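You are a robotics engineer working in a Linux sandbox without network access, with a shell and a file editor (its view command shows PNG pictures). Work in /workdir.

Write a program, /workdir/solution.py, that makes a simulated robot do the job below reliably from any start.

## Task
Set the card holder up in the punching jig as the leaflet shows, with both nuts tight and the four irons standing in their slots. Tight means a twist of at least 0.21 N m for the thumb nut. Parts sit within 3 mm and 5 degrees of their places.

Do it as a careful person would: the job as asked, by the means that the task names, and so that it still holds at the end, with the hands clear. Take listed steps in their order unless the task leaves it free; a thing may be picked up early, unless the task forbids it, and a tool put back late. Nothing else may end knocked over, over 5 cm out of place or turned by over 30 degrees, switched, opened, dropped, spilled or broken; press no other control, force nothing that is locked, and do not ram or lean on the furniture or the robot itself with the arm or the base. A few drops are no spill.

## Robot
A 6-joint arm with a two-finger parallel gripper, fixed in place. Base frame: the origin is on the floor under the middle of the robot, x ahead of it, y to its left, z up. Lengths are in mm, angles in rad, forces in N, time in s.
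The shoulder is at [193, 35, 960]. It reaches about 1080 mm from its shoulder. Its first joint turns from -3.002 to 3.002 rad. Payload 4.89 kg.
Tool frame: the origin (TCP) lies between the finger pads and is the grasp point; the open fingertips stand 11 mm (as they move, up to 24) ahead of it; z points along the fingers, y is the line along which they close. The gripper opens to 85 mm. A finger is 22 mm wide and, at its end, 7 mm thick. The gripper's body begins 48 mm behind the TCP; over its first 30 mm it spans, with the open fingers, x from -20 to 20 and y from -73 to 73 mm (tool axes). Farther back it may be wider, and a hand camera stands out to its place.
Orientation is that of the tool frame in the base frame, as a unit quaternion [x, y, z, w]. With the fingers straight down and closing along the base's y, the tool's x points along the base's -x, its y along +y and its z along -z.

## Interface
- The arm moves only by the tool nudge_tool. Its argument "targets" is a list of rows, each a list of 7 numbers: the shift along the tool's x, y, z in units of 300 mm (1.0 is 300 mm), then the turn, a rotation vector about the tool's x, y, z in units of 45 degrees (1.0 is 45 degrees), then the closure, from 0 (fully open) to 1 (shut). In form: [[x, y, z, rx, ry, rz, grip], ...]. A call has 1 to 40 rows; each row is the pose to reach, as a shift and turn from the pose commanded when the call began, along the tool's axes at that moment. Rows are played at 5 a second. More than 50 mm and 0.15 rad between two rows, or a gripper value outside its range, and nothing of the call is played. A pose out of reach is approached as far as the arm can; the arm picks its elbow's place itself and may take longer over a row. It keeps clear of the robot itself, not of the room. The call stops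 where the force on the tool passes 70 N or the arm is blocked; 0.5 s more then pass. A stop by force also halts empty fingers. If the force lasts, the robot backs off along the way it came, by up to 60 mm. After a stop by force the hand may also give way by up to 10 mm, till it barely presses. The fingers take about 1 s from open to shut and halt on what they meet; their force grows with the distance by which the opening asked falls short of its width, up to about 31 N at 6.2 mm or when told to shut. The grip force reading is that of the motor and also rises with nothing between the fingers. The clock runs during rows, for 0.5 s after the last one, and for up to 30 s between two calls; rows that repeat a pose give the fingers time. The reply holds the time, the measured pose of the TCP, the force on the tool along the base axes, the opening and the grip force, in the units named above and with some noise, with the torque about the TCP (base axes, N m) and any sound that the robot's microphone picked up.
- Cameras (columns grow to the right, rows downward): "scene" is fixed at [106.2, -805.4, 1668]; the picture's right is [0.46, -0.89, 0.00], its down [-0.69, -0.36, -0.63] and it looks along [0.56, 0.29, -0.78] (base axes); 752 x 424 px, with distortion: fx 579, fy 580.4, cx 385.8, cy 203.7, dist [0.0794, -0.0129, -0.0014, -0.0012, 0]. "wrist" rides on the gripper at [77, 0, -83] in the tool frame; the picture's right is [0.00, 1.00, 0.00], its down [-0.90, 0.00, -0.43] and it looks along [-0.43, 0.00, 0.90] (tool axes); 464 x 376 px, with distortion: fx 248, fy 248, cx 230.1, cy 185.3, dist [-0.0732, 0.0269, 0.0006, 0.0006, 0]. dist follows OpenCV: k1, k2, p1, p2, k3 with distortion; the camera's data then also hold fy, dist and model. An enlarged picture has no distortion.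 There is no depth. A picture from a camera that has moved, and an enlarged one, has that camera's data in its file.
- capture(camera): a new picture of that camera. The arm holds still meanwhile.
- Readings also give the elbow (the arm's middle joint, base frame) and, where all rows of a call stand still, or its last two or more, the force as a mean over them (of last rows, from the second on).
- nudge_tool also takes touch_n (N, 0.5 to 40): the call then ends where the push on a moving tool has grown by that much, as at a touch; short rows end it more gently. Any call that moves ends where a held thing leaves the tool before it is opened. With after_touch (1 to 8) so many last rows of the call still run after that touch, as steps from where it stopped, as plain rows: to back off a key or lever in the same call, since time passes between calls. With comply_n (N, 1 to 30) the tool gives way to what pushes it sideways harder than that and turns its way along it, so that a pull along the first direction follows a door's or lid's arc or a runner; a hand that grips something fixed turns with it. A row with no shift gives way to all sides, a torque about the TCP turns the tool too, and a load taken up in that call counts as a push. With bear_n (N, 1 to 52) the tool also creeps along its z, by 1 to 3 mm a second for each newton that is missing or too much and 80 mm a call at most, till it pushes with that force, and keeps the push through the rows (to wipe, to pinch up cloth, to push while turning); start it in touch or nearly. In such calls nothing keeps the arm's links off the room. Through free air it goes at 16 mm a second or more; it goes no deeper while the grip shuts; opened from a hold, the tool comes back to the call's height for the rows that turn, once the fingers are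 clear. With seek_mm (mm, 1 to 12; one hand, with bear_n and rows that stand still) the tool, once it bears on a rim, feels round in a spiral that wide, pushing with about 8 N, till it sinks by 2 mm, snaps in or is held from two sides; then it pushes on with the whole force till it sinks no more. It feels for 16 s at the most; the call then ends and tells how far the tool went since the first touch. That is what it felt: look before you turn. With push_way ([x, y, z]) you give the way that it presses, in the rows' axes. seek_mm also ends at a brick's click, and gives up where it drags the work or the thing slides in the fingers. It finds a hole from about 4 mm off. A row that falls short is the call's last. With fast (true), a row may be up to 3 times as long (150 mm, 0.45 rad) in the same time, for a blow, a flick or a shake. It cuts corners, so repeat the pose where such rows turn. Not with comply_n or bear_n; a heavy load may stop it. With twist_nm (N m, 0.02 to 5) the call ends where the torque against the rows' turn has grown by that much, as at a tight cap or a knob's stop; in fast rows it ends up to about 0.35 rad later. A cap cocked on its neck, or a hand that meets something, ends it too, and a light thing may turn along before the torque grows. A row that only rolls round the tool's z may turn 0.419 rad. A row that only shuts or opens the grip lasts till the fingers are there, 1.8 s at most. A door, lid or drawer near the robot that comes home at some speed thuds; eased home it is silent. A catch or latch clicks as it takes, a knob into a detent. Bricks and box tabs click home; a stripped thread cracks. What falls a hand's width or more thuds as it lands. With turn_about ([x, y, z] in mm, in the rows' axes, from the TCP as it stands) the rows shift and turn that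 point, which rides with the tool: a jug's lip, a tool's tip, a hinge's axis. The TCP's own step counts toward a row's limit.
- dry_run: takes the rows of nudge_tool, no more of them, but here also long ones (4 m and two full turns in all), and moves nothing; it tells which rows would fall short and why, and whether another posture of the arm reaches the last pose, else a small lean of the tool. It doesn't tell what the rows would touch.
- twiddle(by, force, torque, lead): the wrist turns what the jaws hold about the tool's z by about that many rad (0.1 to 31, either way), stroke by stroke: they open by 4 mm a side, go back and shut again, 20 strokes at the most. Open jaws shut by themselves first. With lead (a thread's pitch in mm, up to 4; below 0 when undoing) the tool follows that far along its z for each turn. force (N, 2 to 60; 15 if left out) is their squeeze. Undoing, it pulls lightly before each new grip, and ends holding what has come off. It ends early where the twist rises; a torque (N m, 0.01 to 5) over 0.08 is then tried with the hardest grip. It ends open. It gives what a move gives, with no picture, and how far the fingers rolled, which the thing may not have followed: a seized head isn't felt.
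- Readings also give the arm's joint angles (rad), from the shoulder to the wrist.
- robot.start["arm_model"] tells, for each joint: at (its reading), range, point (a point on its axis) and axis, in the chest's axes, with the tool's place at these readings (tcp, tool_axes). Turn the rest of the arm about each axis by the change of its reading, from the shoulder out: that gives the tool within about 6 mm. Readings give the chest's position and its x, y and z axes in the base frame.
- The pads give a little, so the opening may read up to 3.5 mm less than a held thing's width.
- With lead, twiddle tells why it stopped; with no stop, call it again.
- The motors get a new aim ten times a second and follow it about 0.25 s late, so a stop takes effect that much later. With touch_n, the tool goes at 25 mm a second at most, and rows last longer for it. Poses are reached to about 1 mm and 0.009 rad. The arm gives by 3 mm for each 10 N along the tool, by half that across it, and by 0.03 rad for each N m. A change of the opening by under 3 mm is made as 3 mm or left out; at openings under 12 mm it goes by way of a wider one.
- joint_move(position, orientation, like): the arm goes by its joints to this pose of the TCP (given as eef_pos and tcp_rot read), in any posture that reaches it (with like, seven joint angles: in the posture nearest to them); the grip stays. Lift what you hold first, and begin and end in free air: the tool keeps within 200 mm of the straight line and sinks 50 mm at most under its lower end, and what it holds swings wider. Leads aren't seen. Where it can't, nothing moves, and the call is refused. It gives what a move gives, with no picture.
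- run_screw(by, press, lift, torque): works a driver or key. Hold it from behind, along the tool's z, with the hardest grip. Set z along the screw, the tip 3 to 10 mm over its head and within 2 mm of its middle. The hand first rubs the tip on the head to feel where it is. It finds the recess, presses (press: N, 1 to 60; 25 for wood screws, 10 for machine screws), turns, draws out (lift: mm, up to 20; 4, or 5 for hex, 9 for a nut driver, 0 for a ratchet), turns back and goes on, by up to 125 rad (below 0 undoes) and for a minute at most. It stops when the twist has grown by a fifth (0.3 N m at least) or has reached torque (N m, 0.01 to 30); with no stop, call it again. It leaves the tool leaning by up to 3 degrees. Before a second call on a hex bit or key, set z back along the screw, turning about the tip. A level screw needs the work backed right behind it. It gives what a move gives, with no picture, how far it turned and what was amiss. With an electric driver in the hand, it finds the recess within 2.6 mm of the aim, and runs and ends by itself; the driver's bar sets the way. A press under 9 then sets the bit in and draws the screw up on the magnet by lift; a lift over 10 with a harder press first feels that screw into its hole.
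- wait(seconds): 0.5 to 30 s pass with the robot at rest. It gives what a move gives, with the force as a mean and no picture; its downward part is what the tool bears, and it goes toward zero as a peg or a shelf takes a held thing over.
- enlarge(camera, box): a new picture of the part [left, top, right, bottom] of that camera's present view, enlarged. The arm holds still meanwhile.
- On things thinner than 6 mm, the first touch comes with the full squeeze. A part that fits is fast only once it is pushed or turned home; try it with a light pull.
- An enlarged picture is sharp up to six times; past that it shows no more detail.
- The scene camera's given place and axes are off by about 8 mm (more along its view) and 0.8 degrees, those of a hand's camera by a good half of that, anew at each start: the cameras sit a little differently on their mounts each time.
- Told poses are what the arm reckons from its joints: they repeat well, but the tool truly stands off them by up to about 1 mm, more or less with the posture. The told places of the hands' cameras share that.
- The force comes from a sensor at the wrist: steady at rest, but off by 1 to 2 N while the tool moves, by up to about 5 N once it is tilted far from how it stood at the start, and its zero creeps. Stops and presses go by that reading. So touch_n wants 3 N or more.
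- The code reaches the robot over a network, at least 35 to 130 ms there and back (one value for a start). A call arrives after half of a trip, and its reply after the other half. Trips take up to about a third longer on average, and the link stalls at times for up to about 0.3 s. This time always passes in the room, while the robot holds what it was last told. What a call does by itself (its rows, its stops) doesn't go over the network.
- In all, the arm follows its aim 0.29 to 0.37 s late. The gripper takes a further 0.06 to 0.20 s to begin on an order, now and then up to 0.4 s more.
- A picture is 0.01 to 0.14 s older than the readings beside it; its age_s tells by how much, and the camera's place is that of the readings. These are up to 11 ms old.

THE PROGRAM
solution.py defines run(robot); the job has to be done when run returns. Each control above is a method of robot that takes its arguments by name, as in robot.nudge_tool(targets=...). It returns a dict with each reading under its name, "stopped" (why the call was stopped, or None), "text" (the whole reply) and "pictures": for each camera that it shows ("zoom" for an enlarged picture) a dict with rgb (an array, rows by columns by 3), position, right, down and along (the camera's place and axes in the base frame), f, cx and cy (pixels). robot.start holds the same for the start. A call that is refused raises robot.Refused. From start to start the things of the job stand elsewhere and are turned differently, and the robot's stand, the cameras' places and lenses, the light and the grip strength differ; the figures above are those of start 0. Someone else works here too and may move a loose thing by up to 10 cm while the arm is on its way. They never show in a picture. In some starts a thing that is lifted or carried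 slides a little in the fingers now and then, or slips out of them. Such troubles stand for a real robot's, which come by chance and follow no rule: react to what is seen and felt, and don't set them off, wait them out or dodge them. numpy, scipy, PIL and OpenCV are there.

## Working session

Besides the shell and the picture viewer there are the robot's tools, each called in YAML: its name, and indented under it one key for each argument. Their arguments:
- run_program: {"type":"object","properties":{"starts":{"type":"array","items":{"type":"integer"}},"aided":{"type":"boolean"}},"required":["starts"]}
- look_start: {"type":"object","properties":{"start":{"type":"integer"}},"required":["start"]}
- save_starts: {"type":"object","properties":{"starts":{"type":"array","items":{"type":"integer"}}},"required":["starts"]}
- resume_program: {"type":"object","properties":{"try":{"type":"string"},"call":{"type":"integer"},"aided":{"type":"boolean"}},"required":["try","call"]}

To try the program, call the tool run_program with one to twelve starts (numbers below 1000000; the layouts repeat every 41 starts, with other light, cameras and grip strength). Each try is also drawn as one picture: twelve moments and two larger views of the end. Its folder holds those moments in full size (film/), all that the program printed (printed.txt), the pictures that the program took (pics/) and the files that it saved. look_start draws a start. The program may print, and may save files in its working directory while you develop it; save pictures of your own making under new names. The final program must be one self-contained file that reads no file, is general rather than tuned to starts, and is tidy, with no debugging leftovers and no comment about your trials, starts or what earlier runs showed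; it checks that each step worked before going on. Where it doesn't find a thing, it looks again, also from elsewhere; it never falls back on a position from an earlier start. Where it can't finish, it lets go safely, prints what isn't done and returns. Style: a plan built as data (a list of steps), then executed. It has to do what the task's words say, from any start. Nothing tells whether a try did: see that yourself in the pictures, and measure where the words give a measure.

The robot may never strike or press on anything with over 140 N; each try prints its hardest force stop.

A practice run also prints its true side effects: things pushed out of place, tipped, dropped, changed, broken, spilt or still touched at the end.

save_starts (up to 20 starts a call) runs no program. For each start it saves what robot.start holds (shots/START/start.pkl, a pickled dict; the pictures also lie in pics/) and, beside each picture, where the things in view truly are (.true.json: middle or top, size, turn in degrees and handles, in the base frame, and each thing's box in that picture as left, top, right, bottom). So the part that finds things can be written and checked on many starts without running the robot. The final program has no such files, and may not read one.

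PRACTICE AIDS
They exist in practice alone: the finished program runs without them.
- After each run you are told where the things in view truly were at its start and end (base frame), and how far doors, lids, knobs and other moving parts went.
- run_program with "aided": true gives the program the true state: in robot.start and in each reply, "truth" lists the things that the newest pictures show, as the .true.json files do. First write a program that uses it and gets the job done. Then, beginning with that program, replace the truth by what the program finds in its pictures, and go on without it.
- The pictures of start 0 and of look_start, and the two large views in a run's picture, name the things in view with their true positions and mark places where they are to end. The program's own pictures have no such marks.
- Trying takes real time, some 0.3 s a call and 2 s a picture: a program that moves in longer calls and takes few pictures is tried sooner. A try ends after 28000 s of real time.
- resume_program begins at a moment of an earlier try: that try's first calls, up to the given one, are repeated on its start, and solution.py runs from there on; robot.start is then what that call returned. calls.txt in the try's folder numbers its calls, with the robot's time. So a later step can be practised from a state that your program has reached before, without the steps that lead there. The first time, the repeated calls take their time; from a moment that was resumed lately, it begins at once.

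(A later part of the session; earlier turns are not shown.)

```bash
cd /workdir && cat src/a_head.py src/b_arm.py
```

```text
"""Set the card holder up in the punching jig, in the order that the leaflet shows.

Lengths are in mm and angles in rad. A pose is a 4x4 matrix. A part's frame lies in the
middle of its top face, with x along its long side and z up.
"""
import math
from dataclasses import dataclass, replace
from functools import lru_cache

import cv2
import numpy as np
from scipy.ndimage import gaussian_filter1d
from scipy.spatial.distance import cdist
from scipy.spatial.transform import Rotation


class Trouble(Exception):
    """A step did not work as it should."""


# ---------------------------------------------------------------- geometry

UP = np.array([0.0, 0.0, 1.0])


def wrap(angle, period=2 * math.pi):
    return (angle + period / 2) % period - period / 2


def turned(vector):
    return cv2.Rodrigues(np.asarray(vector, float))[0]


def turn_of(matrix):
    return Rotation.from_matrix(matrix).as_rotvec()


def frame(place, axes):
    pose = np.eye(4)
    pose[:3, :3], pose[:3, 3] = axes, place
    return pose


def level(x, y, z, yaw=0.0):
    return frame((x, y, z), turned((0, 0, yaw)))


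def carry(pose, points):
    return np.asarray(points, float) @ pose[:3, :3].T + pose[:3, 3]


def yaw_of(pose):
    return math.atan2(pose[1, 0], pose[0, 0])


def tilt_of(pose):
    return math.acos(min(1.0, pose[2, 2]))


def stepped(pose, step):
    """The pose, shifted and turned along its own axes."""
    return pose @ frame(step[:3], turned(step[3:]))


def seen_from(base, pose):
    return np.linalg.inv(base) @ pose


def apart(a, b):
    """Level distance between two poses."""
    return float(np.linalg.norm(a[:2, 3] - b[:2, 3]))


# ---------------------------------------------------------------- the arm

FINGERS_DOWN = frame((0, 0, 0), np.diag([-1.0, 1.0, -1.0]))
FULL_GAP = 85.0
WRIST_RANGE = 2.95
WRIST_BACK, WRIST_LINK, STRETCH = 242.0, 100.0, 810.0


def tip_reach(gap):
    """How far the fingertips stand ahead of the TCP at this opening."""
    return float(np.interp(gap, (0, 15, 30, 50, 60, 70.4, 78, 85), (24, 24.2, 23.7, 21.2, 19.1, 16.2, 13.6, 10.9)))


def tool_at(place, yaw, lean=0.0):
    """Fingers down, or leaning the way of yaw; the hand camera stands behind the TCP and looks that way."""
    return stepped(level(*place, yaw), (0, 0, 0, 0, -lean, 0)) @ FINGERS_DOWN


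def heading(tool):
    return math.atan2(-tool[0, 1], tool[1, 1])


def raised(pose, height):
    return level(0, 0, height) @ pose


def at_height(pose, z):
    return raised(pose, z - pose[2, 3])


class Arm:
    """Moves to poses in the base frame. Rows count from the commanded pose, which is not
    told, so a small Kalman filter keeps track of it from the measured ones."""

    SCATTER = np.diag([0.35 ** 2] * 2 + [0.6 ** 2] + [0.003 ** 2] * 3)

    def __init__(self, robot):
        self.robot = robot
        model = robot.start["arm_model"]
        self.axis = np.array(model["point"][0][:2]) + robot.start["chest position"][:2]
        self.shoulder_z = robot.start["chest position"][2]
        self.side = abs(np.dot(np.subtract(model["tcp"], model["point"][0]), model["axis"][1]))
        self.opening = robot.start["finger_gap"]
        self.read(robot.start)
        self.resync()

    def read(self, reply):
        self.reply = reply
        self.pose = frame(reply["eef_pos"], Rotation.from_quat(reply["tcp_rot"]).as_matrix())
        self.gap = reply["finger_gap"]
        self.force = np.array(reply["wrist_force"])
        self.joints = reply["joint angles"]
        return reply

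    def resync(self):
        self.aim, self.doubt = self.pose.copy(), 4 * self.SCATTER

    def polar(self, place):
        x, y = np.asarray(place)[:2] - self.axis
        return math.hypot(x, y), math.atan2(y, x)

    def shoulder_turn(self, place):
        radius, bearing = self.polar(place)
        return bearing - math.asin(min(1.0, self.side / radius))

    def wrist_turn(self, tool):
        return wrap(self.shoulder_turn(carry(tool, (0, 0, -WRIST_BACK))) - heading(tool))

    def ceiling(self, tool):
        """The greatest height at which the arm reaches this place with the tool turned so."""
        wrist = carry(at_height(tool, 0), (0, 0, -WRIST_BACK))
        turn = self.shoulder_turn(wrist)
        ahead = np.array([math.cos(turn), math.sin(turn)])
        slope = math.atan2(tool[:2, 2] @ ahead, -tool[2, 2])
        out = (wrist[:2] - self.axis) @ ahead - WRIST_LINK * math.cos(slope)
        if not 150 < out < STRETCH:
            return 0.0
        return self.shoulder_z - wrist[2] + WRIST_LINK * math.sin(slope) + math.sqrt(STRETCH ** 2 - out ** 2)

    def reaches(self, tool):
        return tool[2, 3] < self.ceiling(tool) and abs(self.wrist_turn(tool)) < WRIST_RANGE

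    def path(self, goal, stride):
        """Poses from the present aim to the goal: round the robot, and with the wrist in its range."""
        start = self.aim
        (r0, b0), (r1, b1) = self.polar(start[:3, 3]), self.polar(goal[:3, 3])
        b1 = b0 + wrap(b1 - b0)
        wrist_now = self.joints[6] + wrap(self.wrist_turn(start) - self.joints[6])
        swing = wrap(self.shoulder_turn(goal[:3, 3]) - self.shoulder_turn(start[:3, 3])) - self.wrist_turn(goal) + wrist_now
        swing += wrap(heading(goal) - heading(start) - swing)
        rest = turn_of((turned((0, 0, swing)) @ start[:3, :3]).T @ goal[:3, :3])
        length = math.hypot(r1 - r0, max(r0, r1) * (b1 - b0), goal[2, 3] - start[2, 3])
        count = max(1, math.ceil(length / stride), math.ceil((abs(swing) + np.linalg.norm(rest)) / 0.14))
        shares = np.arange(1, count + 1) / count
        if count > 1 and stride > 15:
            shares = np.r_[0.4 / count, shares[:-1], 1 - 0.3 / count, 1]
        poses = []
        for s in shares:
            radius, bearing = r0 + s * (r1 - r0), b0 + s * (b1 - b0)
            place = (*(self.axis + radius * np.array([math.cos(bearing), math.sin(bearing)])),
                     start[2, 3] + s * (goal[2, 3] - start[2, 3]))
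            poses.append(frame(place, turned((0, 0, s * swing)) @ start[:3, :3] @ turned(s * rest)))
        return poses

    def play(self, poses, **options):
        """One call of rows. Returns why it stopped, or None."""
        start, closure = self.aim, min(1.0, max(0.0, 1 - self.opening / FULL_GAP))
        rows = [[*map(float, step[:3, 3] / 300), *map(float, turn_of(step[:3, :3]) / (math.pi / 4)), closure]
                for step in (seen_from(start, pose) for pose in poses)]
        why = self.read(self.robot.nudge_tool(targets=rows, **options))["stopped"]
        way = poses[-1][:3, 3] - start[:3, 3]
        if why and "row's line" in why and 0 < np.linalg.norm(way) and np.allclose(start[:3, :3], poses[-1][:3, :3], atol=0.01):
            way = way / np.linalg.norm(way)
            self.aim = frame(start[:3, 3] + way * (way @ (self.pose - start)[:3, 3]), start[:3, :3])
            self.doubt[:3, :3] += np.outer(way, way)
        elif why or set(options) - {"touch_n"}:
            self.resync()
        elif np.linalg.norm((self.pose - poses[-1])[:3, 3]) > 5:
            self.resync()
            why = "it fell short"
        else:
            self.aim = poses[-1]
            if not options and any(apart(pose, start) > 1.5 or abs(pose[2, 0] - start[2, 0]) + abs(pose[2, 1] - start[2, 1]) > 0.01 for pose in poses):
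                self.track(way)
        return why

    def track(self, way):
        lever = np.eye(6)
        lever[:3, 3:] = np.cross(np.eye(3), way).T
        doubt = lever @ self.doubt @ lever.T + 0.01 * self.SCATTER
        gain = doubt @ np.linalg.inv(doubt + self.SCATTER)
        step = gain @ np.r_[(self.pose - self.aim)[:3, 3], turn_of(self.pose[:3, :3] @ self.aim[:3, :3].T)]
        self.aim = frame(self.aim[:3, 3] + step[:3], turned(step[3:]) @ self.aim[:3, :3])
        self.doubt = (np.eye(6) - gain) @ doubt

    def move(self, *goals, stride=40.0, **options):
        """Go through the goals in turn. Returns why the arm stopped short, or None."""
        for goal in goals:
            poses = self.path(goal, stride)
            size = 40 if np.allclose(goal[:3, :3], self.aim[:3, :3], atol=0.5) and len(poses) < 39 else 20
            for first in range(0, len(poses), size):
                part = poses[first:first + size]
                why = self.play(part + part[-1:], **options)
                if why:
                    return why
        return None

    def settle(self, goal, point, within):
        """The arm comes to rest up to a millimetre off its aim, and elsewhere after each little nod.
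        Nod until this point of the tool stands over its place at the goal."""
        for count in range(12):
            if np.linalg.norm((carry(goal, point) - carry(self.pose, point))[:2]) < within + 0.02 * count:
                return
            nod = stepped(goal, (0, 0, 0, 0.02 * math.cos(2.4 * count), 0.02 * math.sin(2.4 * count), 0))
            self.play([nod, nod, goal, goal])

    def fingers(self, opening):
        self.opening = opening
        return self.play([self.aim] * 3)

    def rest(self, seconds=0.5):
        self.read(self.robot.wait(seconds=seconds))


    def twiddle(self, **options):
        why = self.read(self.robot.twiddle(**options))["stopped"]
        self.opening = self.gap
        self.resync()
        return why
```

```bash
cd /workdir && cat src/c_eye.py src/d_search.py
```

```text
# ---------------------------------------------------------------- pictures


class View:
    """One picture, with the camera's place corrected by the error of its mount."""

    def __init__(self, picture, mount=np.zeros(6)):
        self.rgb = picture["rgb"].astype(np.float32)
        u, _, vt = np.linalg.svd(np.array([picture["right"], picture["down"], picture["along"]]).T)
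        self.told = frame(picture["position"], u @ vt)
        self.focal = np.array([picture["f"], picture.get("fy", picture["f"])])
        self.centre = np.array([picture["cx"], picture["cy"]])
        self.dist = picture.get("dist", np.zeros(5))
        self.remount(mount)

    def remount(self, mount):
        self.camera = stepped(self.told, mount)
        self.eye = self.camera[:3, 3]

    def project(self, points):
        local = (np.asarray(points, float) - self.eye) @ self.camera[:3, :3]
        flat = local[..., :2] / np.maximum(local[..., 2:], 1.0)
        if np.any(self.dist):
            square = np.minimum((flat ** 2).sum(-1, keepdims=True), 2.0)
            flat = flat * (1 + self.dist[0] * square + self.dist[1] * square ** 2)
        return flat * self.focal + self.centre

    def shows(self, pixels, margin=3):
        size = np.array(self.rgb.shape[1::-1])
        return ((pixels > margin) & (pixels < size - 1 - margin)).all(-1)

    def sample(self, pixels):
        pixels = pixels.astype(np.float32)
        return cv2.remap(self.rgb, pixels[..., 0], pixels[..., 1], cv2.INTER_LINEAR, borderMode=cv2.BORDER_REPLICATE)


def tones(rgb):
    """Log colours: steps in them do not depend on the exposure or the colour cast."""
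    return np.log(rgb + 12.0)


@dataclass
class Outline:
    """Points on a part's edges, in its frame."""
    points: np.ndarray
    along: np.ndarray       # the edge's direction
    outward: np.ndarray     # away from the part
    wall: np.ndarray        # height of the wall below, whose foot is the edge seen from outside
    tints: np.ndarray = None    # mixes of log colours, one of which falls across the edge

    def hollow(self):
        return replace(self, outward=-self.outward)

    def tinted(self, *tints):
        return replace(self, tints=np.array(tints, float))


def curve(points, wall=0.0, face=UP):
    """An edge through these points, running anticlockwise round a face."""
    points = np.asarray(points, float)
    along = np.gradient(points, axis=0)
    along /= np.linalg.norm(along, axis=1, keepdims=True)
    return Outline(points, along, np.cross(along, face), np.full(len(points), float(wall)))


def line(a, b, spacing, margin=0.0, wall=0.0, face=UP):
    a, b = np.array(a, float), np.array(b, float)
    length = np.linalg.norm(b - a)
    shares = np.linspace(margin, length - margin, max(2, int((length - 2 * margin) / spacing) + 1)) / length
    return curve(a + shares[:, None] * (b - a), wall, face)


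def joined(outlines):
    return Outline(*(np.concatenate([getattr(each, name) for each in outlines]) for name in ("points", "along", "outward", "wall")))


def box(half_x, half_y, spacing, margin, at=(0, 0, 0), wall=0.0):
    corners = np.array([(-half_x, -half_y, 0), (half_x, -half_y, 0), (half_x, half_y, 0), (-half_x, half_y, 0)]) + at
    return joined([line(corners[k - 1], corners[k], spacing, margin, wall) for k in range(4)])


def ring(radius, count, at=(0, 0, 0), wall=0.0, arc=2 * math.pi):
    angles = math.pi + ((np.arange(count) + 0.5) / count - 0.5) * arc
    outward = np.c_[np.cos(angles), np.sin(angles), np.zeros(count)]
    return Outline(outward * radius + at, np.cross(UP, outward), outward, np.full(count, float(wall)))


def visible_points(view, outline, pose):
    """The outline's points, with those of walls that face the camera moved down to the wall's foot."""
    eye = carry(np.linalg.inv(pose), view.eye)
    facing = ((eye - outline.points) * outline.outward).sum(1) > 0
    return outline.points - np.outer(facing * outline.wall, UP)


def trace(view, outline, pose, reach):
    """Look for the edge within reach (mm) of each point. Returns the points, where in the picture
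    their edges are, the edges' normals there, which were found, and the pixels to a mm."""
    points = visible_points(view, outline, pose)
    pixels = view.project(carry(pose, points))
    along = view.project(carry(pose, points + 0.1 * outline.along)) - pixels
    along /= np.linalg.norm(along, axis=1, keepdims=True) + 1e-9
    normals = along[:, ::-1] * (1, -1)
    normals *= np.sign(((view.project(carry(pose, points + 0.1 * outline.outward)) - pixels) * normals).sum(1))[:, None]
    scale = view.focal[0] / np.linalg.norm(pose[:3, 3] - view.eye)
    span = math.ceil(max(2.0, reach * scale))
    offsets = np.arange(-span - 3, span + 3.01, 0.5)
    across = pixels[:, None] + normals[:, None] * offsets[None, :, None]
    colours = sum(view.sample(across + k * along[:, None]) for k in (-2, -1, 0, 1, 2)) / 5
    slope = 2 * gaussian_filter1d(colours, 2.0, axis=1, order=1, mode="nearest")
    fall = (-(slope / (colours + 12.0)) @ outline.tints.T).max(2)
    steep = np.linalg.norm(slope, axis=2)
    rows = np.arange(len(points))
    peak = (fall * np.exp(-0.5 * (offsets / span) ** 2))[:, 6:-6].argmax(1) + 6
    near = peak[:, None] + np.arange(-3, 4)
    best = near[rows, steep[rows[:, None], near].argmax(1)]
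    before, top, after = (steep[rows, best + k] for k in (-1, 0, 1))
    found_at = offsets[best] + 0.5 * np.clip(0.5 * (before - after) / np.minimum(before - 2 * top + after, -1e-6), -1, 1)
    found = view.shows(pixels) & (fall[rows, peak] > 0.018) & (top > 1.5)
    return points, pixels + normals * found_at[:, None], normals, found, scale


def solve(misses, sigmas, start, softness):
    """Robust least squares; sigmas tell how far each unknown is likely to be from zero."""
    sigmas, values = np.asarray(sigmas, float), np.array(start, float)
    free = np.flatnonzero(sigmas)
    for _ in range(4):
        miss = misses(values)
        slopes = np.stack([(misses(values + 1e-3 * sigmas * (np.arange(len(sigmas)) == k)) - miss) / 1e-3 for k in free], 1)
        weights = 1 / (softness ** 2 + miss ** 2) / (1 + (miss / (3 * softness)) ** 2)
        normal = slopes.T @ (slopes * weights[:, None]) + np.eye(len(free))
        values[free] -= sigmas[free] * np.linalg.solve(normal, slopes.T @ (weights * miss) + values[free] / sigmas[free])
    return values


def edge_misses(views, traces, pose):
    """How far (mm) the traced edges lie from where the pose puts them."""
    return np.concatenate([((view.project(carry(pose, points[found])) - edges[found]) * normals[found]).sum(1) / scale
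                           for view, (points, edges, normals, found, scale) in zip(views, traces)])


def agreement(views, traces, pose):
    """The share of the outline that lies on edges, among the edges of the direction that fares worst."""
    within = max(0.35, 0.9 / min(scale for *_, scale in traces))
    ways = np.concatenate([normals[found] for _, _, normals, found, _ in traces])[np.abs(edge_misses(views, traces, pose)) < within]
    whole = np.concatenate([normals * np.where(view.shows(edges), 1.0, 0.4)[:, None] for view, (_, edges, normals, *_) in zip(views, traces)])
    return float(np.linalg.eigvals(np.linalg.solve(whole.T @ whole + 1e-6 * np.eye(2), ways.T @ ways)).real.min())


def refine(views, outline, guess, sigmas, reach):
    """Fit an outline to the pictures. Returns its pose and how well it agrees with them."""
    step = np.zeros(6)
    for span in [reach * 0.55 ** k for k in range(8) if reach * 0.55 ** k > 0.6] + [0.6, 0.6]:
        traces = [trace(view, outline, stepped(guess, step), span) for view in views]
        step = solve(lambda values: edge_misses(views, traces, stepped(guess, values)), sigmas, step, span / 4)
    return stepped(guess, step), agreement(views, traces, stepped(guess, step))


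def calibrate(views, outline, guess):
    """Find the error of the hand camera's mount, and the pose of a level part that all the views show."""
    values = np.zeros(9)

    def posed(values):
        for view in views:
            view.remount(values[:6])
        return stepped(guess, np.r_[values[6:8], 0, 0, 0, values[8]])

    for span in (9, 6, 3.5, 2, 1, 0.7):
        traces = [trace(view, outline, posed(values), span) for view in views]
        values = solve(lambda values: edge_misses(views, traces, posed(values)), [4] * 3 + [0.01] * 3 + [10, 10, 0.05], values, span / 4)
    return values[:6], posed(values), agreement(views, traces, posed(values))


def plan_view(view, centre, half, cell):
    """The picture as a map of the level plane through centre, and which of its cells the camera sees."""
    steps = np.arange(-half, half + 1) * cell
    pixels = view.project(np.stack([*np.meshgrid(steps, steps), np.zeros((len(steps),) * 2)], -1) + centre)
    blur = 0.4 * cell * view.focal[0] / np.linalg.norm(centre - view.eye)
    rgb = cv2.GaussianBlur(view.rgb, (0, 0), blur) if blur > 0.5 else view.rgb
    pixels = np.clip(pixels, -10, 10000).astype(np.float32)
    return cv2.remap(rgb, pixels[..., 0], pixels[..., 1], cv2.INTER_LINEAR, borderMode=cv2.BORDER_REPLICATE), view.shows(pixels)


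def edge_maps(rgb, seen, tint, directions):
    """For each direction, how clearly the tint falls that way at or beside each cell."""
    feature = cv2.GaussianBlur((tones(rgb) @ tint).astype(np.float32), (0, 0), 0.8)
    fall = -np.stack(np.gradient(feature)[::-1], -1)
    size = np.linalg.norm(fall, axis=-1) + 1e-6
    clear = seen * size ** 2 / (size ** 2 + 0.05 ** 2)
    maps = []
    for angle in np.arange(directions) * 2 * math.pi / directions:
        agree = np.maximum(0, fall @ (math.cos(angle), math.sin(angle)) / size) ** 8
        maps.append(cv2.blur(cv2.dilate((clear * agree).astype(np.float32), np.ones((3, 3))), (2, 2)))
    return np.array(maps)


def search(views, outline, centre, radius, yaws, cell, count):
    """The likeliest level poses of an outline near centre, each with its score from 0 to 1."""
    directions, sink = 24, float(outline.wall.mean()) / 2
    flat = np.flatnonzero(np.abs(outline.points[:, 2]) < 1)
    picks = flat[np.linspace(0, len(flat) - 1, min(len(flat), 56)).astype(int)]
    points, outward = outline.points[picks], outline.outward[picks]
    inner, rim = math.ceil(radius / cell), math.ceil(np.linalg.norm(points, axis=1).max() / cell) + 1
    plans = [plan_view(view, np.asarray(centre) - sink * UP, inner + rim, cell) for view in views]
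    maps = sum(np.max([edge_maps(rgb, seen, tint, directions) for tint in outline.tints], axis=0) for rgb, seen in plans)
    maps, side = maps / np.maximum(1, sum(seen for _, seen in plans)).astype(np.float32), 2 * inner + 1
    best, best_yaw = np.zeros((side, side), np.float32), np.zeros((side, side))
    for yaw in yaws:
        axes = turned((0, 0, yaw))
        cells, ways = np.rint(points @ axes.T / cell).astype(int) + rim, outward @ axes.T
        bins = np.rint(np.arctan2(ways[:, 1], ways[:, 0]) / (2 * math.pi) * directions).astype(int) % directions
        score = sum(maps[k, y:y + side, x:x + side] for k, (x, y, _) in zip(bins, cells)) / len(points)
        best_yaw[score > best] = yaw
        best = np.maximum(best, score)
    found, apart_cells = [], max(2, round(0.6 * np.linalg.norm(points, axis=1).min() / cell))
    for _ in range(count):
        row, column = np.unravel_index(best.argmax(), best.shape)
        found.append((level(centre[0] + (column - inner - 0.5) * cell, centre[1] + (row - inner - 0.5) * cell, centre[2], best_yaw[row, column]),
                      float(best[row, column])))
        cv2.circle(best, (int(column), int(row)), apart_cells, 0, -1)
    return found


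def grain(outline):
    """The cell of a map and the step in yaw that suit an outline's size."""
    size = np.linalg.norm(outline.points[:, :2], axis=1).max()
    cell = float(np.clip(size / 25, 0.7, 3.0))
    return cell, 1.5 * cell / size


def locate(views, outline, guess, sigmas, radius, swing):
    """The best fit within radius and swing of the guess, and its agreement."""
    fits = [refine(views, outline, guess, sigmas, 3.0)]
    if fits[0][1] < 0.6 and radius:
        cell, step = grain(outline)
        yaws = yaw_of(guess) + step * np.arange(-int(swing / step), int(swing / step) + 1)
        fits += [refine(views, outline, pose, sigmas, 2.5 * cell) for pose, _ in search(views, outline, guess[:3, 3], radius, yaws, cell, 3)]
    return max(fits, key=lambda fit: fit[1])
```

```bash
cd /workdir && cat src/e_things.py src/f_bench.py
```

```text
# ---------------------------------------------------------------- the things

USUAL_BENCH = 750.0
TRAY_FLOOR = 5.0
STUD = (54.55, -14.0)
STUD_TOP = 36.4
SLEEVE_TOP = 40.1
THREAD_PITCH = 1.25
NUT_RUN = 10.0          # from resting on the stud to tight
TIGHT = 0.32            # N m, well over the 0.21 that is asked


def patch(half_x, half_y, z, at=(0, 0)):
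    """Points all over a level rectangle."""
    xs, ys = (np.linspace(-half, half, math.ceil(half / 7) + 1) for half in (half_x, half_y))
    return np.array([(at[0] + x, at[1] + y, z) for x in xs for y in ys])


@dataclass(frozen=True, eq=False)
class Fixture:
    """The jig or a tray."""
    name: str
    outline: Outline
    height: float
    score: float        # the least that a true sighting gets


@dataclass(frozen=True)
class Grip:
    width: float
    opening: float      # on the way in
    release: float      # on letting go
    depth: float        # of the fingertips under the top face
    squeeze: float = FULL_GAP
    offset: float = 0.0     # along the part's y
    turn: float = 0.0       # of the hand from the part's x


@dataclass(frozen=True, eq=False)
class Kind:
    name: str
    outline: Outline
    half: tuple         # half its length and width
    height: float
    period: float       # the turn after which it is the same again; 0 if it is round
    grip: Grip
    tray: Fixture
    homes: tuple        # where the tray keeps it: x and y, and its top's height over the bench
    slack: float        # how far over its seat it may be let go
    guide: float = STUD_TOP     # the top of what guides it to its seat
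    front: Outline = None       # what the hand camera sees of it in the fingers
    crest: np.ndarray = None    # its highest points

    def top(self):
        return patch(*self.half, 0) if self.crest is None else self.crest

    def foot(self):
        return patch(*self.half, -self.height)


def pocket_outline():
    xs = np.linspace(47, -47, 24)
    return joined([line((-50, 19, 0), (-50, -19, 0), 4, 4, 1.5), line((-50, -19, 0), (50, -19, 0), 4, 5, 1.5),
                   line((50, -19, 0), (50, 19, 0), 4, 4, 1.5), curve(np.c_[xs, 15 - 4 * np.cos(xs * math.pi / 50), 0 * xs], 1.5)])


def iron_front(blade):
    """The edges of an iron seen along its blade, of which this is half the width."""
    edges = [((-4, -3.2, 0), (-4, 3.2, 0), 0.8), ((-4, -1.2, -60), (-4, 1.2, -60), 0.6), ((-blade, -1.2, -70.3), (-blade, 1.2, -70.3), 0.6)]
    for side in (-1, 1):
        edges += [((-4, 4 * side, -37), (-4, 4 * side, -55), 2), ((-4, 3.8 * side, -57.5), (-4, 2.4 * side, -65), 1.5),
                  ((-blade, 1.8 * side, -72), (-blade, 1.8 * side, -92), 2.5)]
    return joined([line(a, b, spacing, face=(-1, 0, 0)) for a, b, spacing in edges]).tinted(*ANY_STEP)


ANY_STEP = [sign * np.array(tint) for tint in ((0.4, 0.4, 0.4), (1, 0, -1), (1, -1, 0)) for sign in (1, -1)]
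BRASS = (0, 1.2, -0.6)
SLEEVES = [((side * 45.5, 19, 0), 5.37, 10.47) for side in (-1, 1)] + [((side * 16, -28, 0), 14.45, 5.38) for side in (-1, 1)]
STUD_TOPS = joined([ring(3.4, 16, (side * STUD[0], STUD[1], STUD_TOP - 0.5)) for side in (-1, 1)]).tinted((0.7, 0, 0))

JIG = Fixture("punching jig", box(84.9, 54.9, 4, 5, wall=13).tinted((-1, 1.1, 0)), 14, 0.55)
LEATHER_TRAY = Fixture("leather tray", box(194.3, 64.3, 8, 12, wall=12).tinted((0.5, 0, 0)), 12, 0.77)
IRON_TRAY = Fixture("iron tray", box(149.3, 79.3, 8, 12, wall=12).tinted((0.5, 0, 0)), 12, 0.77)

PAD = Kind("punching pad", box(50, 32, 4, 3, wall=10).tinted((0, 0, 1)), (50, 32), 10, math.pi,
           Grip(64, 78, 72, 7.5), LEATHER_TRAY, ((-125, 0, 15),), 3.0)
BACK = Kind("tan back panel", box(50, 34, 4, 5, wall=1.5).tinted((1, 0, -1)), (50, 34), 2, math.pi,
            Grip(68, 80, 75, 5, squeeze=3), LEATHER_TRAY, ((0, 0, 15),), 2.5)
POCKET = Kind("brown pocket panel", pocket_outline().tinted((0, -1, 0), (1, -1, 0)), (50, 19), 2, 2 * math.pi,
              Grip(31, 48, 36, 4.3, squeeze=3, offset=-3.5), LEATHER_TRAY, ((125, 0, 14.5),), 3.8)
PLATE = Kind("clear guide plate",
             joined([edge for at, x, y in SLEEVES for edge in (box(x, y, 3, 1.5, at), box(x - 1.72, y - 1.72, 3, 1.2, at).hollow())]).tinted(BRASS),
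             (66, 34), 26.1, 2 * math.pi, Grip(20, 34, 30, 1.5, offset=2, turn=math.pi / 2), IRON_TRAY, ((-70, 30, 35.6),), 3.0,
             crest=np.concatenate([patch(x, y, 0, at) for at, x, y in SLEEVES] + [patch(8, 8, 15.3, (0, 2))]))
WASHER = Kind("fibre washer", ring(9, 32, wall=4).tinted((1, -1.2, 0)), (7, 7), 4, 0,
              Grip(18, 30, 23, 5), IRON_TRAY, ((-115, -45, 17), (-65, -45, 17)), 10.0)
NUT = Kind("thumb nut", joined([ring(13.6, 40), ring(4.45, 16).hollow()]).tinted(BRASS), (11, 11), 31, 0,
           Grip(28, 40, 40, 12), IRON_TRAY, ((50, 35, 36), (110, 35, 36)), 1.5,
           front=joined([ring(13.6, 40), ring(4.45, 16).hollow(), ring(8, 14, (0, 0, -31), arc=2.4)]).tinted(BRASS))
NARROW = Kind("narrow stitching iron", box(4, 4, 0.9, 0.8).tinted((0, 0, 0.7)), (7, 4), 105, math.pi,
              Grip(8, 26, 20, 26), IRON_TRAY, ((-15, -49, 110), (75, -49, 110)), 14.0, SLEEVE_TOP, iron_front(7))
WIDE = Kind("wide stitching iron", box(4, 4, 0.9, 0.8).tinted((-1, 0, 1), (-0.5, 0, 0)), (11, 4), 105, math.pi,
            Grip(8, 26, 20, 26), IRON_TRAY, ((30, -49, 110), (120, -49, 110)), 14.0, SLEEVE_TOP, iron_front(11))
KINDS = (PAD, BACK, POCKET, PLATE, WASHER, NUT, NARROW, WIDE)

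# The leaflet leans back behind the iron tray; these points, in that tray's frame, cover it with some room to spare.
LEAFLET = np.array([(x, 95 - 0.2 * x + back, min(265, 1.37 * back) - IRON_TRAY.height)
                    for x in range(-140, 341, 20) for back in range(0, 241, 15)])


@lru_cache(maxsize=None)
def hand_points(gap):
    """Points on the underside of the hand and its camera, in the tool's frame."""
    fingers = [patch(half_x, out / 2, z, (0, side * (gap + out) / 2))
               for side in (-1, 1) for half_x, out, z in ((11, 8, tip_reach(gap)), (14, 22, -15))]
    return np.concatenate(fingers + [patch(20, max(55, gap / 2 + 31), -48), patch(38, 60, -80), patch(28, 25, -62, (72, 0))])


@dataclass(eq=False)
class Part:
    """One of the loose things: where it was last seen, or else where it is to be looked for first."""
    kind: Kind
    pose: np.ndarray


@dataclass(frozen=True, eq=False)
class Step:
    action: str
    kind: Kind
    seat: np.ndarray    # in the jig's frame
    where: str = ""

    def __str__(self):
        return " ".join(filter(None, (self.action, "the", self.where, self.kind.name)))


SIDES = (("left", -1), ("right", 1))
PLAN = [
    Step("lay", PAD, level(0, 0, 10)),
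    Step("lay", BACK, level(0, 0, 12)),
    Step("lay", POCKET, level(0, -15, 14)),
    Step("lay", PLATE, level(0, 0, SLEEVE_TOP)),
    *(Step("lay", WASHER, level(side * STUD[0], STUD[1], 23.5, math.pi / 2), where) for where, side in SIDES),
    *(Step("screw on", NUT, level(side * STUD[0], STUD[1], 54.8, math.pi / 2), where) for where, side in SIDES),
    *(Step("tighten", NUT, level(side * STUD[0], STUD[1], 54.8, math.pi / 2), where) for where, side in SIDES),
    *(Step("stand", NARROW, level(side * 45.5, 19, 117, math.pi / 2), where) for where, side in SIDES),
    *(Step("stand", WIDE, level(side * 16, -28, 119), where) for where, side in SIDES),
]


# ---------------------------------------------------------------- at the bench

SEEN = 0.3          # the least agreement at which an outline counts as seen


class Bench:
    """What is known of the bench, and moving and looking over it."""

    def __init__(self, robot):
        self.robot, self.arm = robot, Arm(robot)
        self.lens, self.lens_tool = View(robot.start["pictures"]["wrist"]), self.arm.pose
        self.mount = np.zeros(6)
        self.table = USUAL_BENCH
        self.places = {}
        self.leaflet = np.zeros((0, 3))
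        self.loose = []
        self.seated = []
        self.held, self.hold = None, None       # the part in the fingers, and its pose in the tool's frame

    # -------- moving

    def obstacles(self, but=None):
        """Points on the tops of all that stands on the bench."""
        tops = [self.leaflet] + [carry(part.pose, part.kind.top()) for part in self.loose if part is not but]
        if JIG in self.places:
            jig = self.places[JIG]
            tops += [carry(jig, [(side * STUD[0], STUD[1], STUD_TOP) for side in (-1, 1)])]
            tops += [carry(jig @ step.seat, step.kind.top()) for step in self.seated]
        return np.concatenate(tops)

    def clearance(self, tool, gap, tops):
        hand = carry(tool, hand_points(gap))
        return float(np.maximum(cdist(hand[:, :2], tops[:, :2]) - 5, hand[:, 2:] - tops[:, 2]).min())

    def safe_height(self, tools):
        """The least height of the TCP at which the hand and its load pass over everything along these poses."""
        points, tops = hand_points(max(self.arm.gap, self.arm.opening)), self.obstacles()
        if self.held:
            points = np.concatenate([points, carry(self.hold, self.held.kind.foot())])
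        height = -math.inf
        for tool in tools:
            hand = carry(at_height(tool, 0), points)
            under = np.where(cdist(hand[:, :2], tops[:, :2]) < 17, tops[:, 2], -math.inf).max(1, initial=self.table + 34)
            height = max(height, (under + 10 - hand[:, 2]).max())
        return height

    def move(self, *goals, **options):
        why = self.arm.move(*goals, **options)
        if why:
            raise Trouble(f"the arm stopped: {why}")

    def travel(self, goal):
        """Go up, over everything, and down to the goal or to the least safe height over it."""
        arm = self.arm
        goal = at_height(goal, min(max(goal[2, 3], self.safe_height([goal])), arm.ceiling(goal)))
        if goal[2, 3] < self.table + 20:
            raise Trouble("the place is out of reach")
        way = [arm.aim] + arm.path(goal, 15)
        height = self.safe_height(way)
        free = [tool for tool in way if arm.ceiling(tool) > height] or [max(way, key=arm.ceiling)]
        stops = [at_height(tool, max(tool[2, 3], min(height, arm.ceiling(tool)))) for tool in (way[0], free[0], free[-1], goal)]
        for stop in stops + [goal]:
            if not np.allclose(stop, arm.aim, atol=0.02):
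                self.move(stop, stride=20 if apart(stop, arm.aim) < 3 else 30 if self.held else 40)

    def overlook(self, place, height, turn=0.0):
        """Hold the camera over a place, or as near to that as the arm reaches, and take a picture."""
        arm = self.arm
        radius, bearing = arm.polar(place)
        spots = [(*(arm.axis + r * np.array([math.cos(bearing), math.sin(bearing)])), self.table + height)
                 for r in np.arange(max(radius, 380), 370, -10)]
        self.travel(next(filter(arm.reaches, (tool_at(spot, arm.shoulder_turn(spot) + turn) for spot in spots))))
        return self.look()

    # -------- looking

    def look(self, points=None, margin=0.0):
        """A picture from the hand camera, enlarged on these points."""
        size = np.array(self.lens.rgb.shape[1::-1])
        centre, half = size / 2, size / 2
        if points is not None:
            self.lens.remount(self.mount)
            points = np.concatenate([points + shift for shift in patch(margin, margin, 0)])
            pixels = self.lens.project(carry(self.lens_tool @ np.linalg.inv(self.arm.pose), points))
            low, high = pixels.min(0) - 6, pixels.max(0) + 6
            half = half / np.clip((size / (high - low)).min(), 1, 6)
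            centre = np.clip((low + high) / 2, half, size - half)
        reply = self.robot.enlarge(camera="wrist", box=[int(edge) for edge in np.r_[centre - half, centre + half]])
        return View(reply["pictures"]["zoom"], self.mount)

    def sightings(self, view, fixture, centre, radius, cell):
        place = np.array([*centre[:2], self.table + fixture.height])
        return search([view], fixture.outline, place, radius, np.arange(0, math.pi, 0.04), cell, 2)

    def find_fixtures(self, wanted):
        """Follow up what the scene camera shows with the hand camera; with no lead, look from elsewhere.
        Returns the hand camera's picture of each."""
        arm, found, visited = self.arm, {}, []
        scene, bearing = View(self.robot.capture(camera="scene")["pictures"]["scene"]), arm.polar(arm.pose[:3, 3])[1]
        swings = [0.5, -0.5, 1.0, -1.0, 1.5, -1.5, 2.0, -2.0]
        while swings:
            leads = [(score - fixture.score, pose[:3, 3]) for fixture in wanted if fixture not in found
                     for pose, score in self.sightings(scene, fixture, arm.axis, 1000, 5)
                     if score > fixture.score and all(np.linalg.norm(pose[:2, 3] - spot[:2]) > 60 for spot in visited)]
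            if leads:
                spot = max(leads, key=lambda lead: lead[0])[1]
            else:
                way = bearing + swings.pop(0)
                spot = arm.axis + 620 * np.array([math.cos(way), math.sin(way)])
            visited.append(spot)
            view = self.overlook(spot, 310)
            for fixture in set(wanted) - set(found):
                pose, score = self.sightings(view, fixture, arm.pose[:2, 3], 330, 3)[0]
                pose, share = refine([view], fixture.outline, pose, (5, 5, 15, 0, 0, 0.05), 8)
                if score > fixture.score and share > 0.6:
                    self.places[fixture], found[fixture], bearing = pose, view, arm.polar(pose[:3, 3])[1]
            if len(found) == len(wanted):
                return found
            scene = View(self.robot.capture(camera="scene")["pictures"]["scene"])
        raise Trouble("not found: " + ", ".join(fixture.name for fixture in wanted if fixture not in found))

    def note_tray(self, tray, view):
        """Fit the tray, tell its front from its back by what it keeps, and list its parts."""
        view.remount(self.mount)
        pose = refine([view], tray.outline, at_height(self.places[tray], self.table + tray.height), (5, 5, 0, 0, 0, 0.05), 10)[0]

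        def stock(pose):
            return [Part(kind, pose @ level(x, y, z - tray.height)) for kind in KINDS if kind.tray is tray for x, y, z in kind.homes]

        def evidence(pose):
            return sum(search([view], part.kind.outline, part.pose[:3, 3], 10, yaw_of(pose) + np.array([-0.05, 0, 0.05]), 1.5, 1)[0][1]
                       for part in stock(pose))

        self.places[tray] = max((pose, pose @ level(0, 0, 0, math.pi)), key=evidence)
        self.loose = [part for part in self.loose if part.kind.tray is not tray] + stock(self.places[tray])

    def feel_jig(self):
        """The height of the jig's top, by a light touch in its middle."""
        arm, jig = self.arm, self.places[JIG]
        arm.opening = 0
        self.travel(tool_at(jig[:3, 3], arm.shoulder_turn(jig[:3, 3])))
        self.move(at_height(arm.aim, jig[2, 3] + tip_reach(0) + 20), stride=4, touch_n=4)
        if not arm.move(raised(arm.aim, -45), stride=1.5, touch_n=3):
            raise Trouble("the jig was not felt")
        top = arm.pose[2, 3] - tip_reach(0)
        arm.opening = 0
        self.move(raised(arm.aim, 50), stride=20)
        arm.opening = FULL_GAP
        return top

    def survey(self):
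        """Find the jig and the trays, and set the hand camera right by the jig."""
        arm, views = self.arm, []
        sights = self.find_fixtures((JIG, LEATHER_TRAY, IRON_TRAY))
        for tray in (LEATHER_TRAY, IRON_TRAY):
            self.note_tray(tray, sights[tray])
        self.leaflet = carry(self.places[IRON_TRAY], LEAFLET)
        jig = self.places[JIG]
        for turn, ahead, aside, height in ((0, -15, 85, 190), (0, -15, -85, 190), (1.3, -15, 0, 150), (-2.2, -15, 0, 150),
                                           (-1.1, -40, 0, 130), (0, -15, 0, 100)):
            self.travel(tool_at(jig[:3, 3] + height * UP, arm.shoulder_turn(jig[:3, 3]) + turn) @ level(-ahead, aside, 0))
            views.append(self.look(carry(jig, JIG.outline.points), 12))
        self.mount, self.places[JIG], share = calibrate(views, JIG.outline, jig)
        if share < 0.6:
            raise Trouble("the jig did not stay where it was seen")
        self.mount, jig, _ = calibrate(views, JIG.outline, at_height(self.places[JIG], self.feel_jig()))
        self.places[JIG] = max((jig, jig @ level(0, 0, 0, math.pi)),
                               key=lambda pose: refine(views, STUD_TOPS, pose, (1, 1, 1, 0, 0, 0.01), 1.5)[1])
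        self.table = jig[2, 3] - JIG.height
        for tray in (LEATHER_TRAY, IRON_TRAY):
            self.note_tray(tray, sights[tray])

    def follow_jig(self):
        """Look at the jig from here, or else from above. Returns how far it has moved."""
        was, sigmas = self.places[JIG], (3, 3, 0, 0, 0, 0.03)
        pose, share = locate([self.look(carry(was, JIG.outline.points), 10)], JIG.outline, was, sigmas, 20, 0.2)
        for turn in (0, 1.2, -1.2):
            if share < (SEEN if apart(pose, was) > 2 else 0.15):
                pose, share = locate([self.overlook(was[:3, 3], 260, turn)], JIG.outline, was, sigmas, 140, 1.5)
        if share < 0.15:
            raise Trouble("the jig is not to be seen")
        self.places[JIG] = pose
        return apart(pose, was) + 85 * abs(wrap(yaw_of(pose) - yaw_of(was)))

    def hunt(self, part):
        """Look all round for a part that is not where it was."""
        raise Trouble(f"the {part.kind.name} is not to be found")
```

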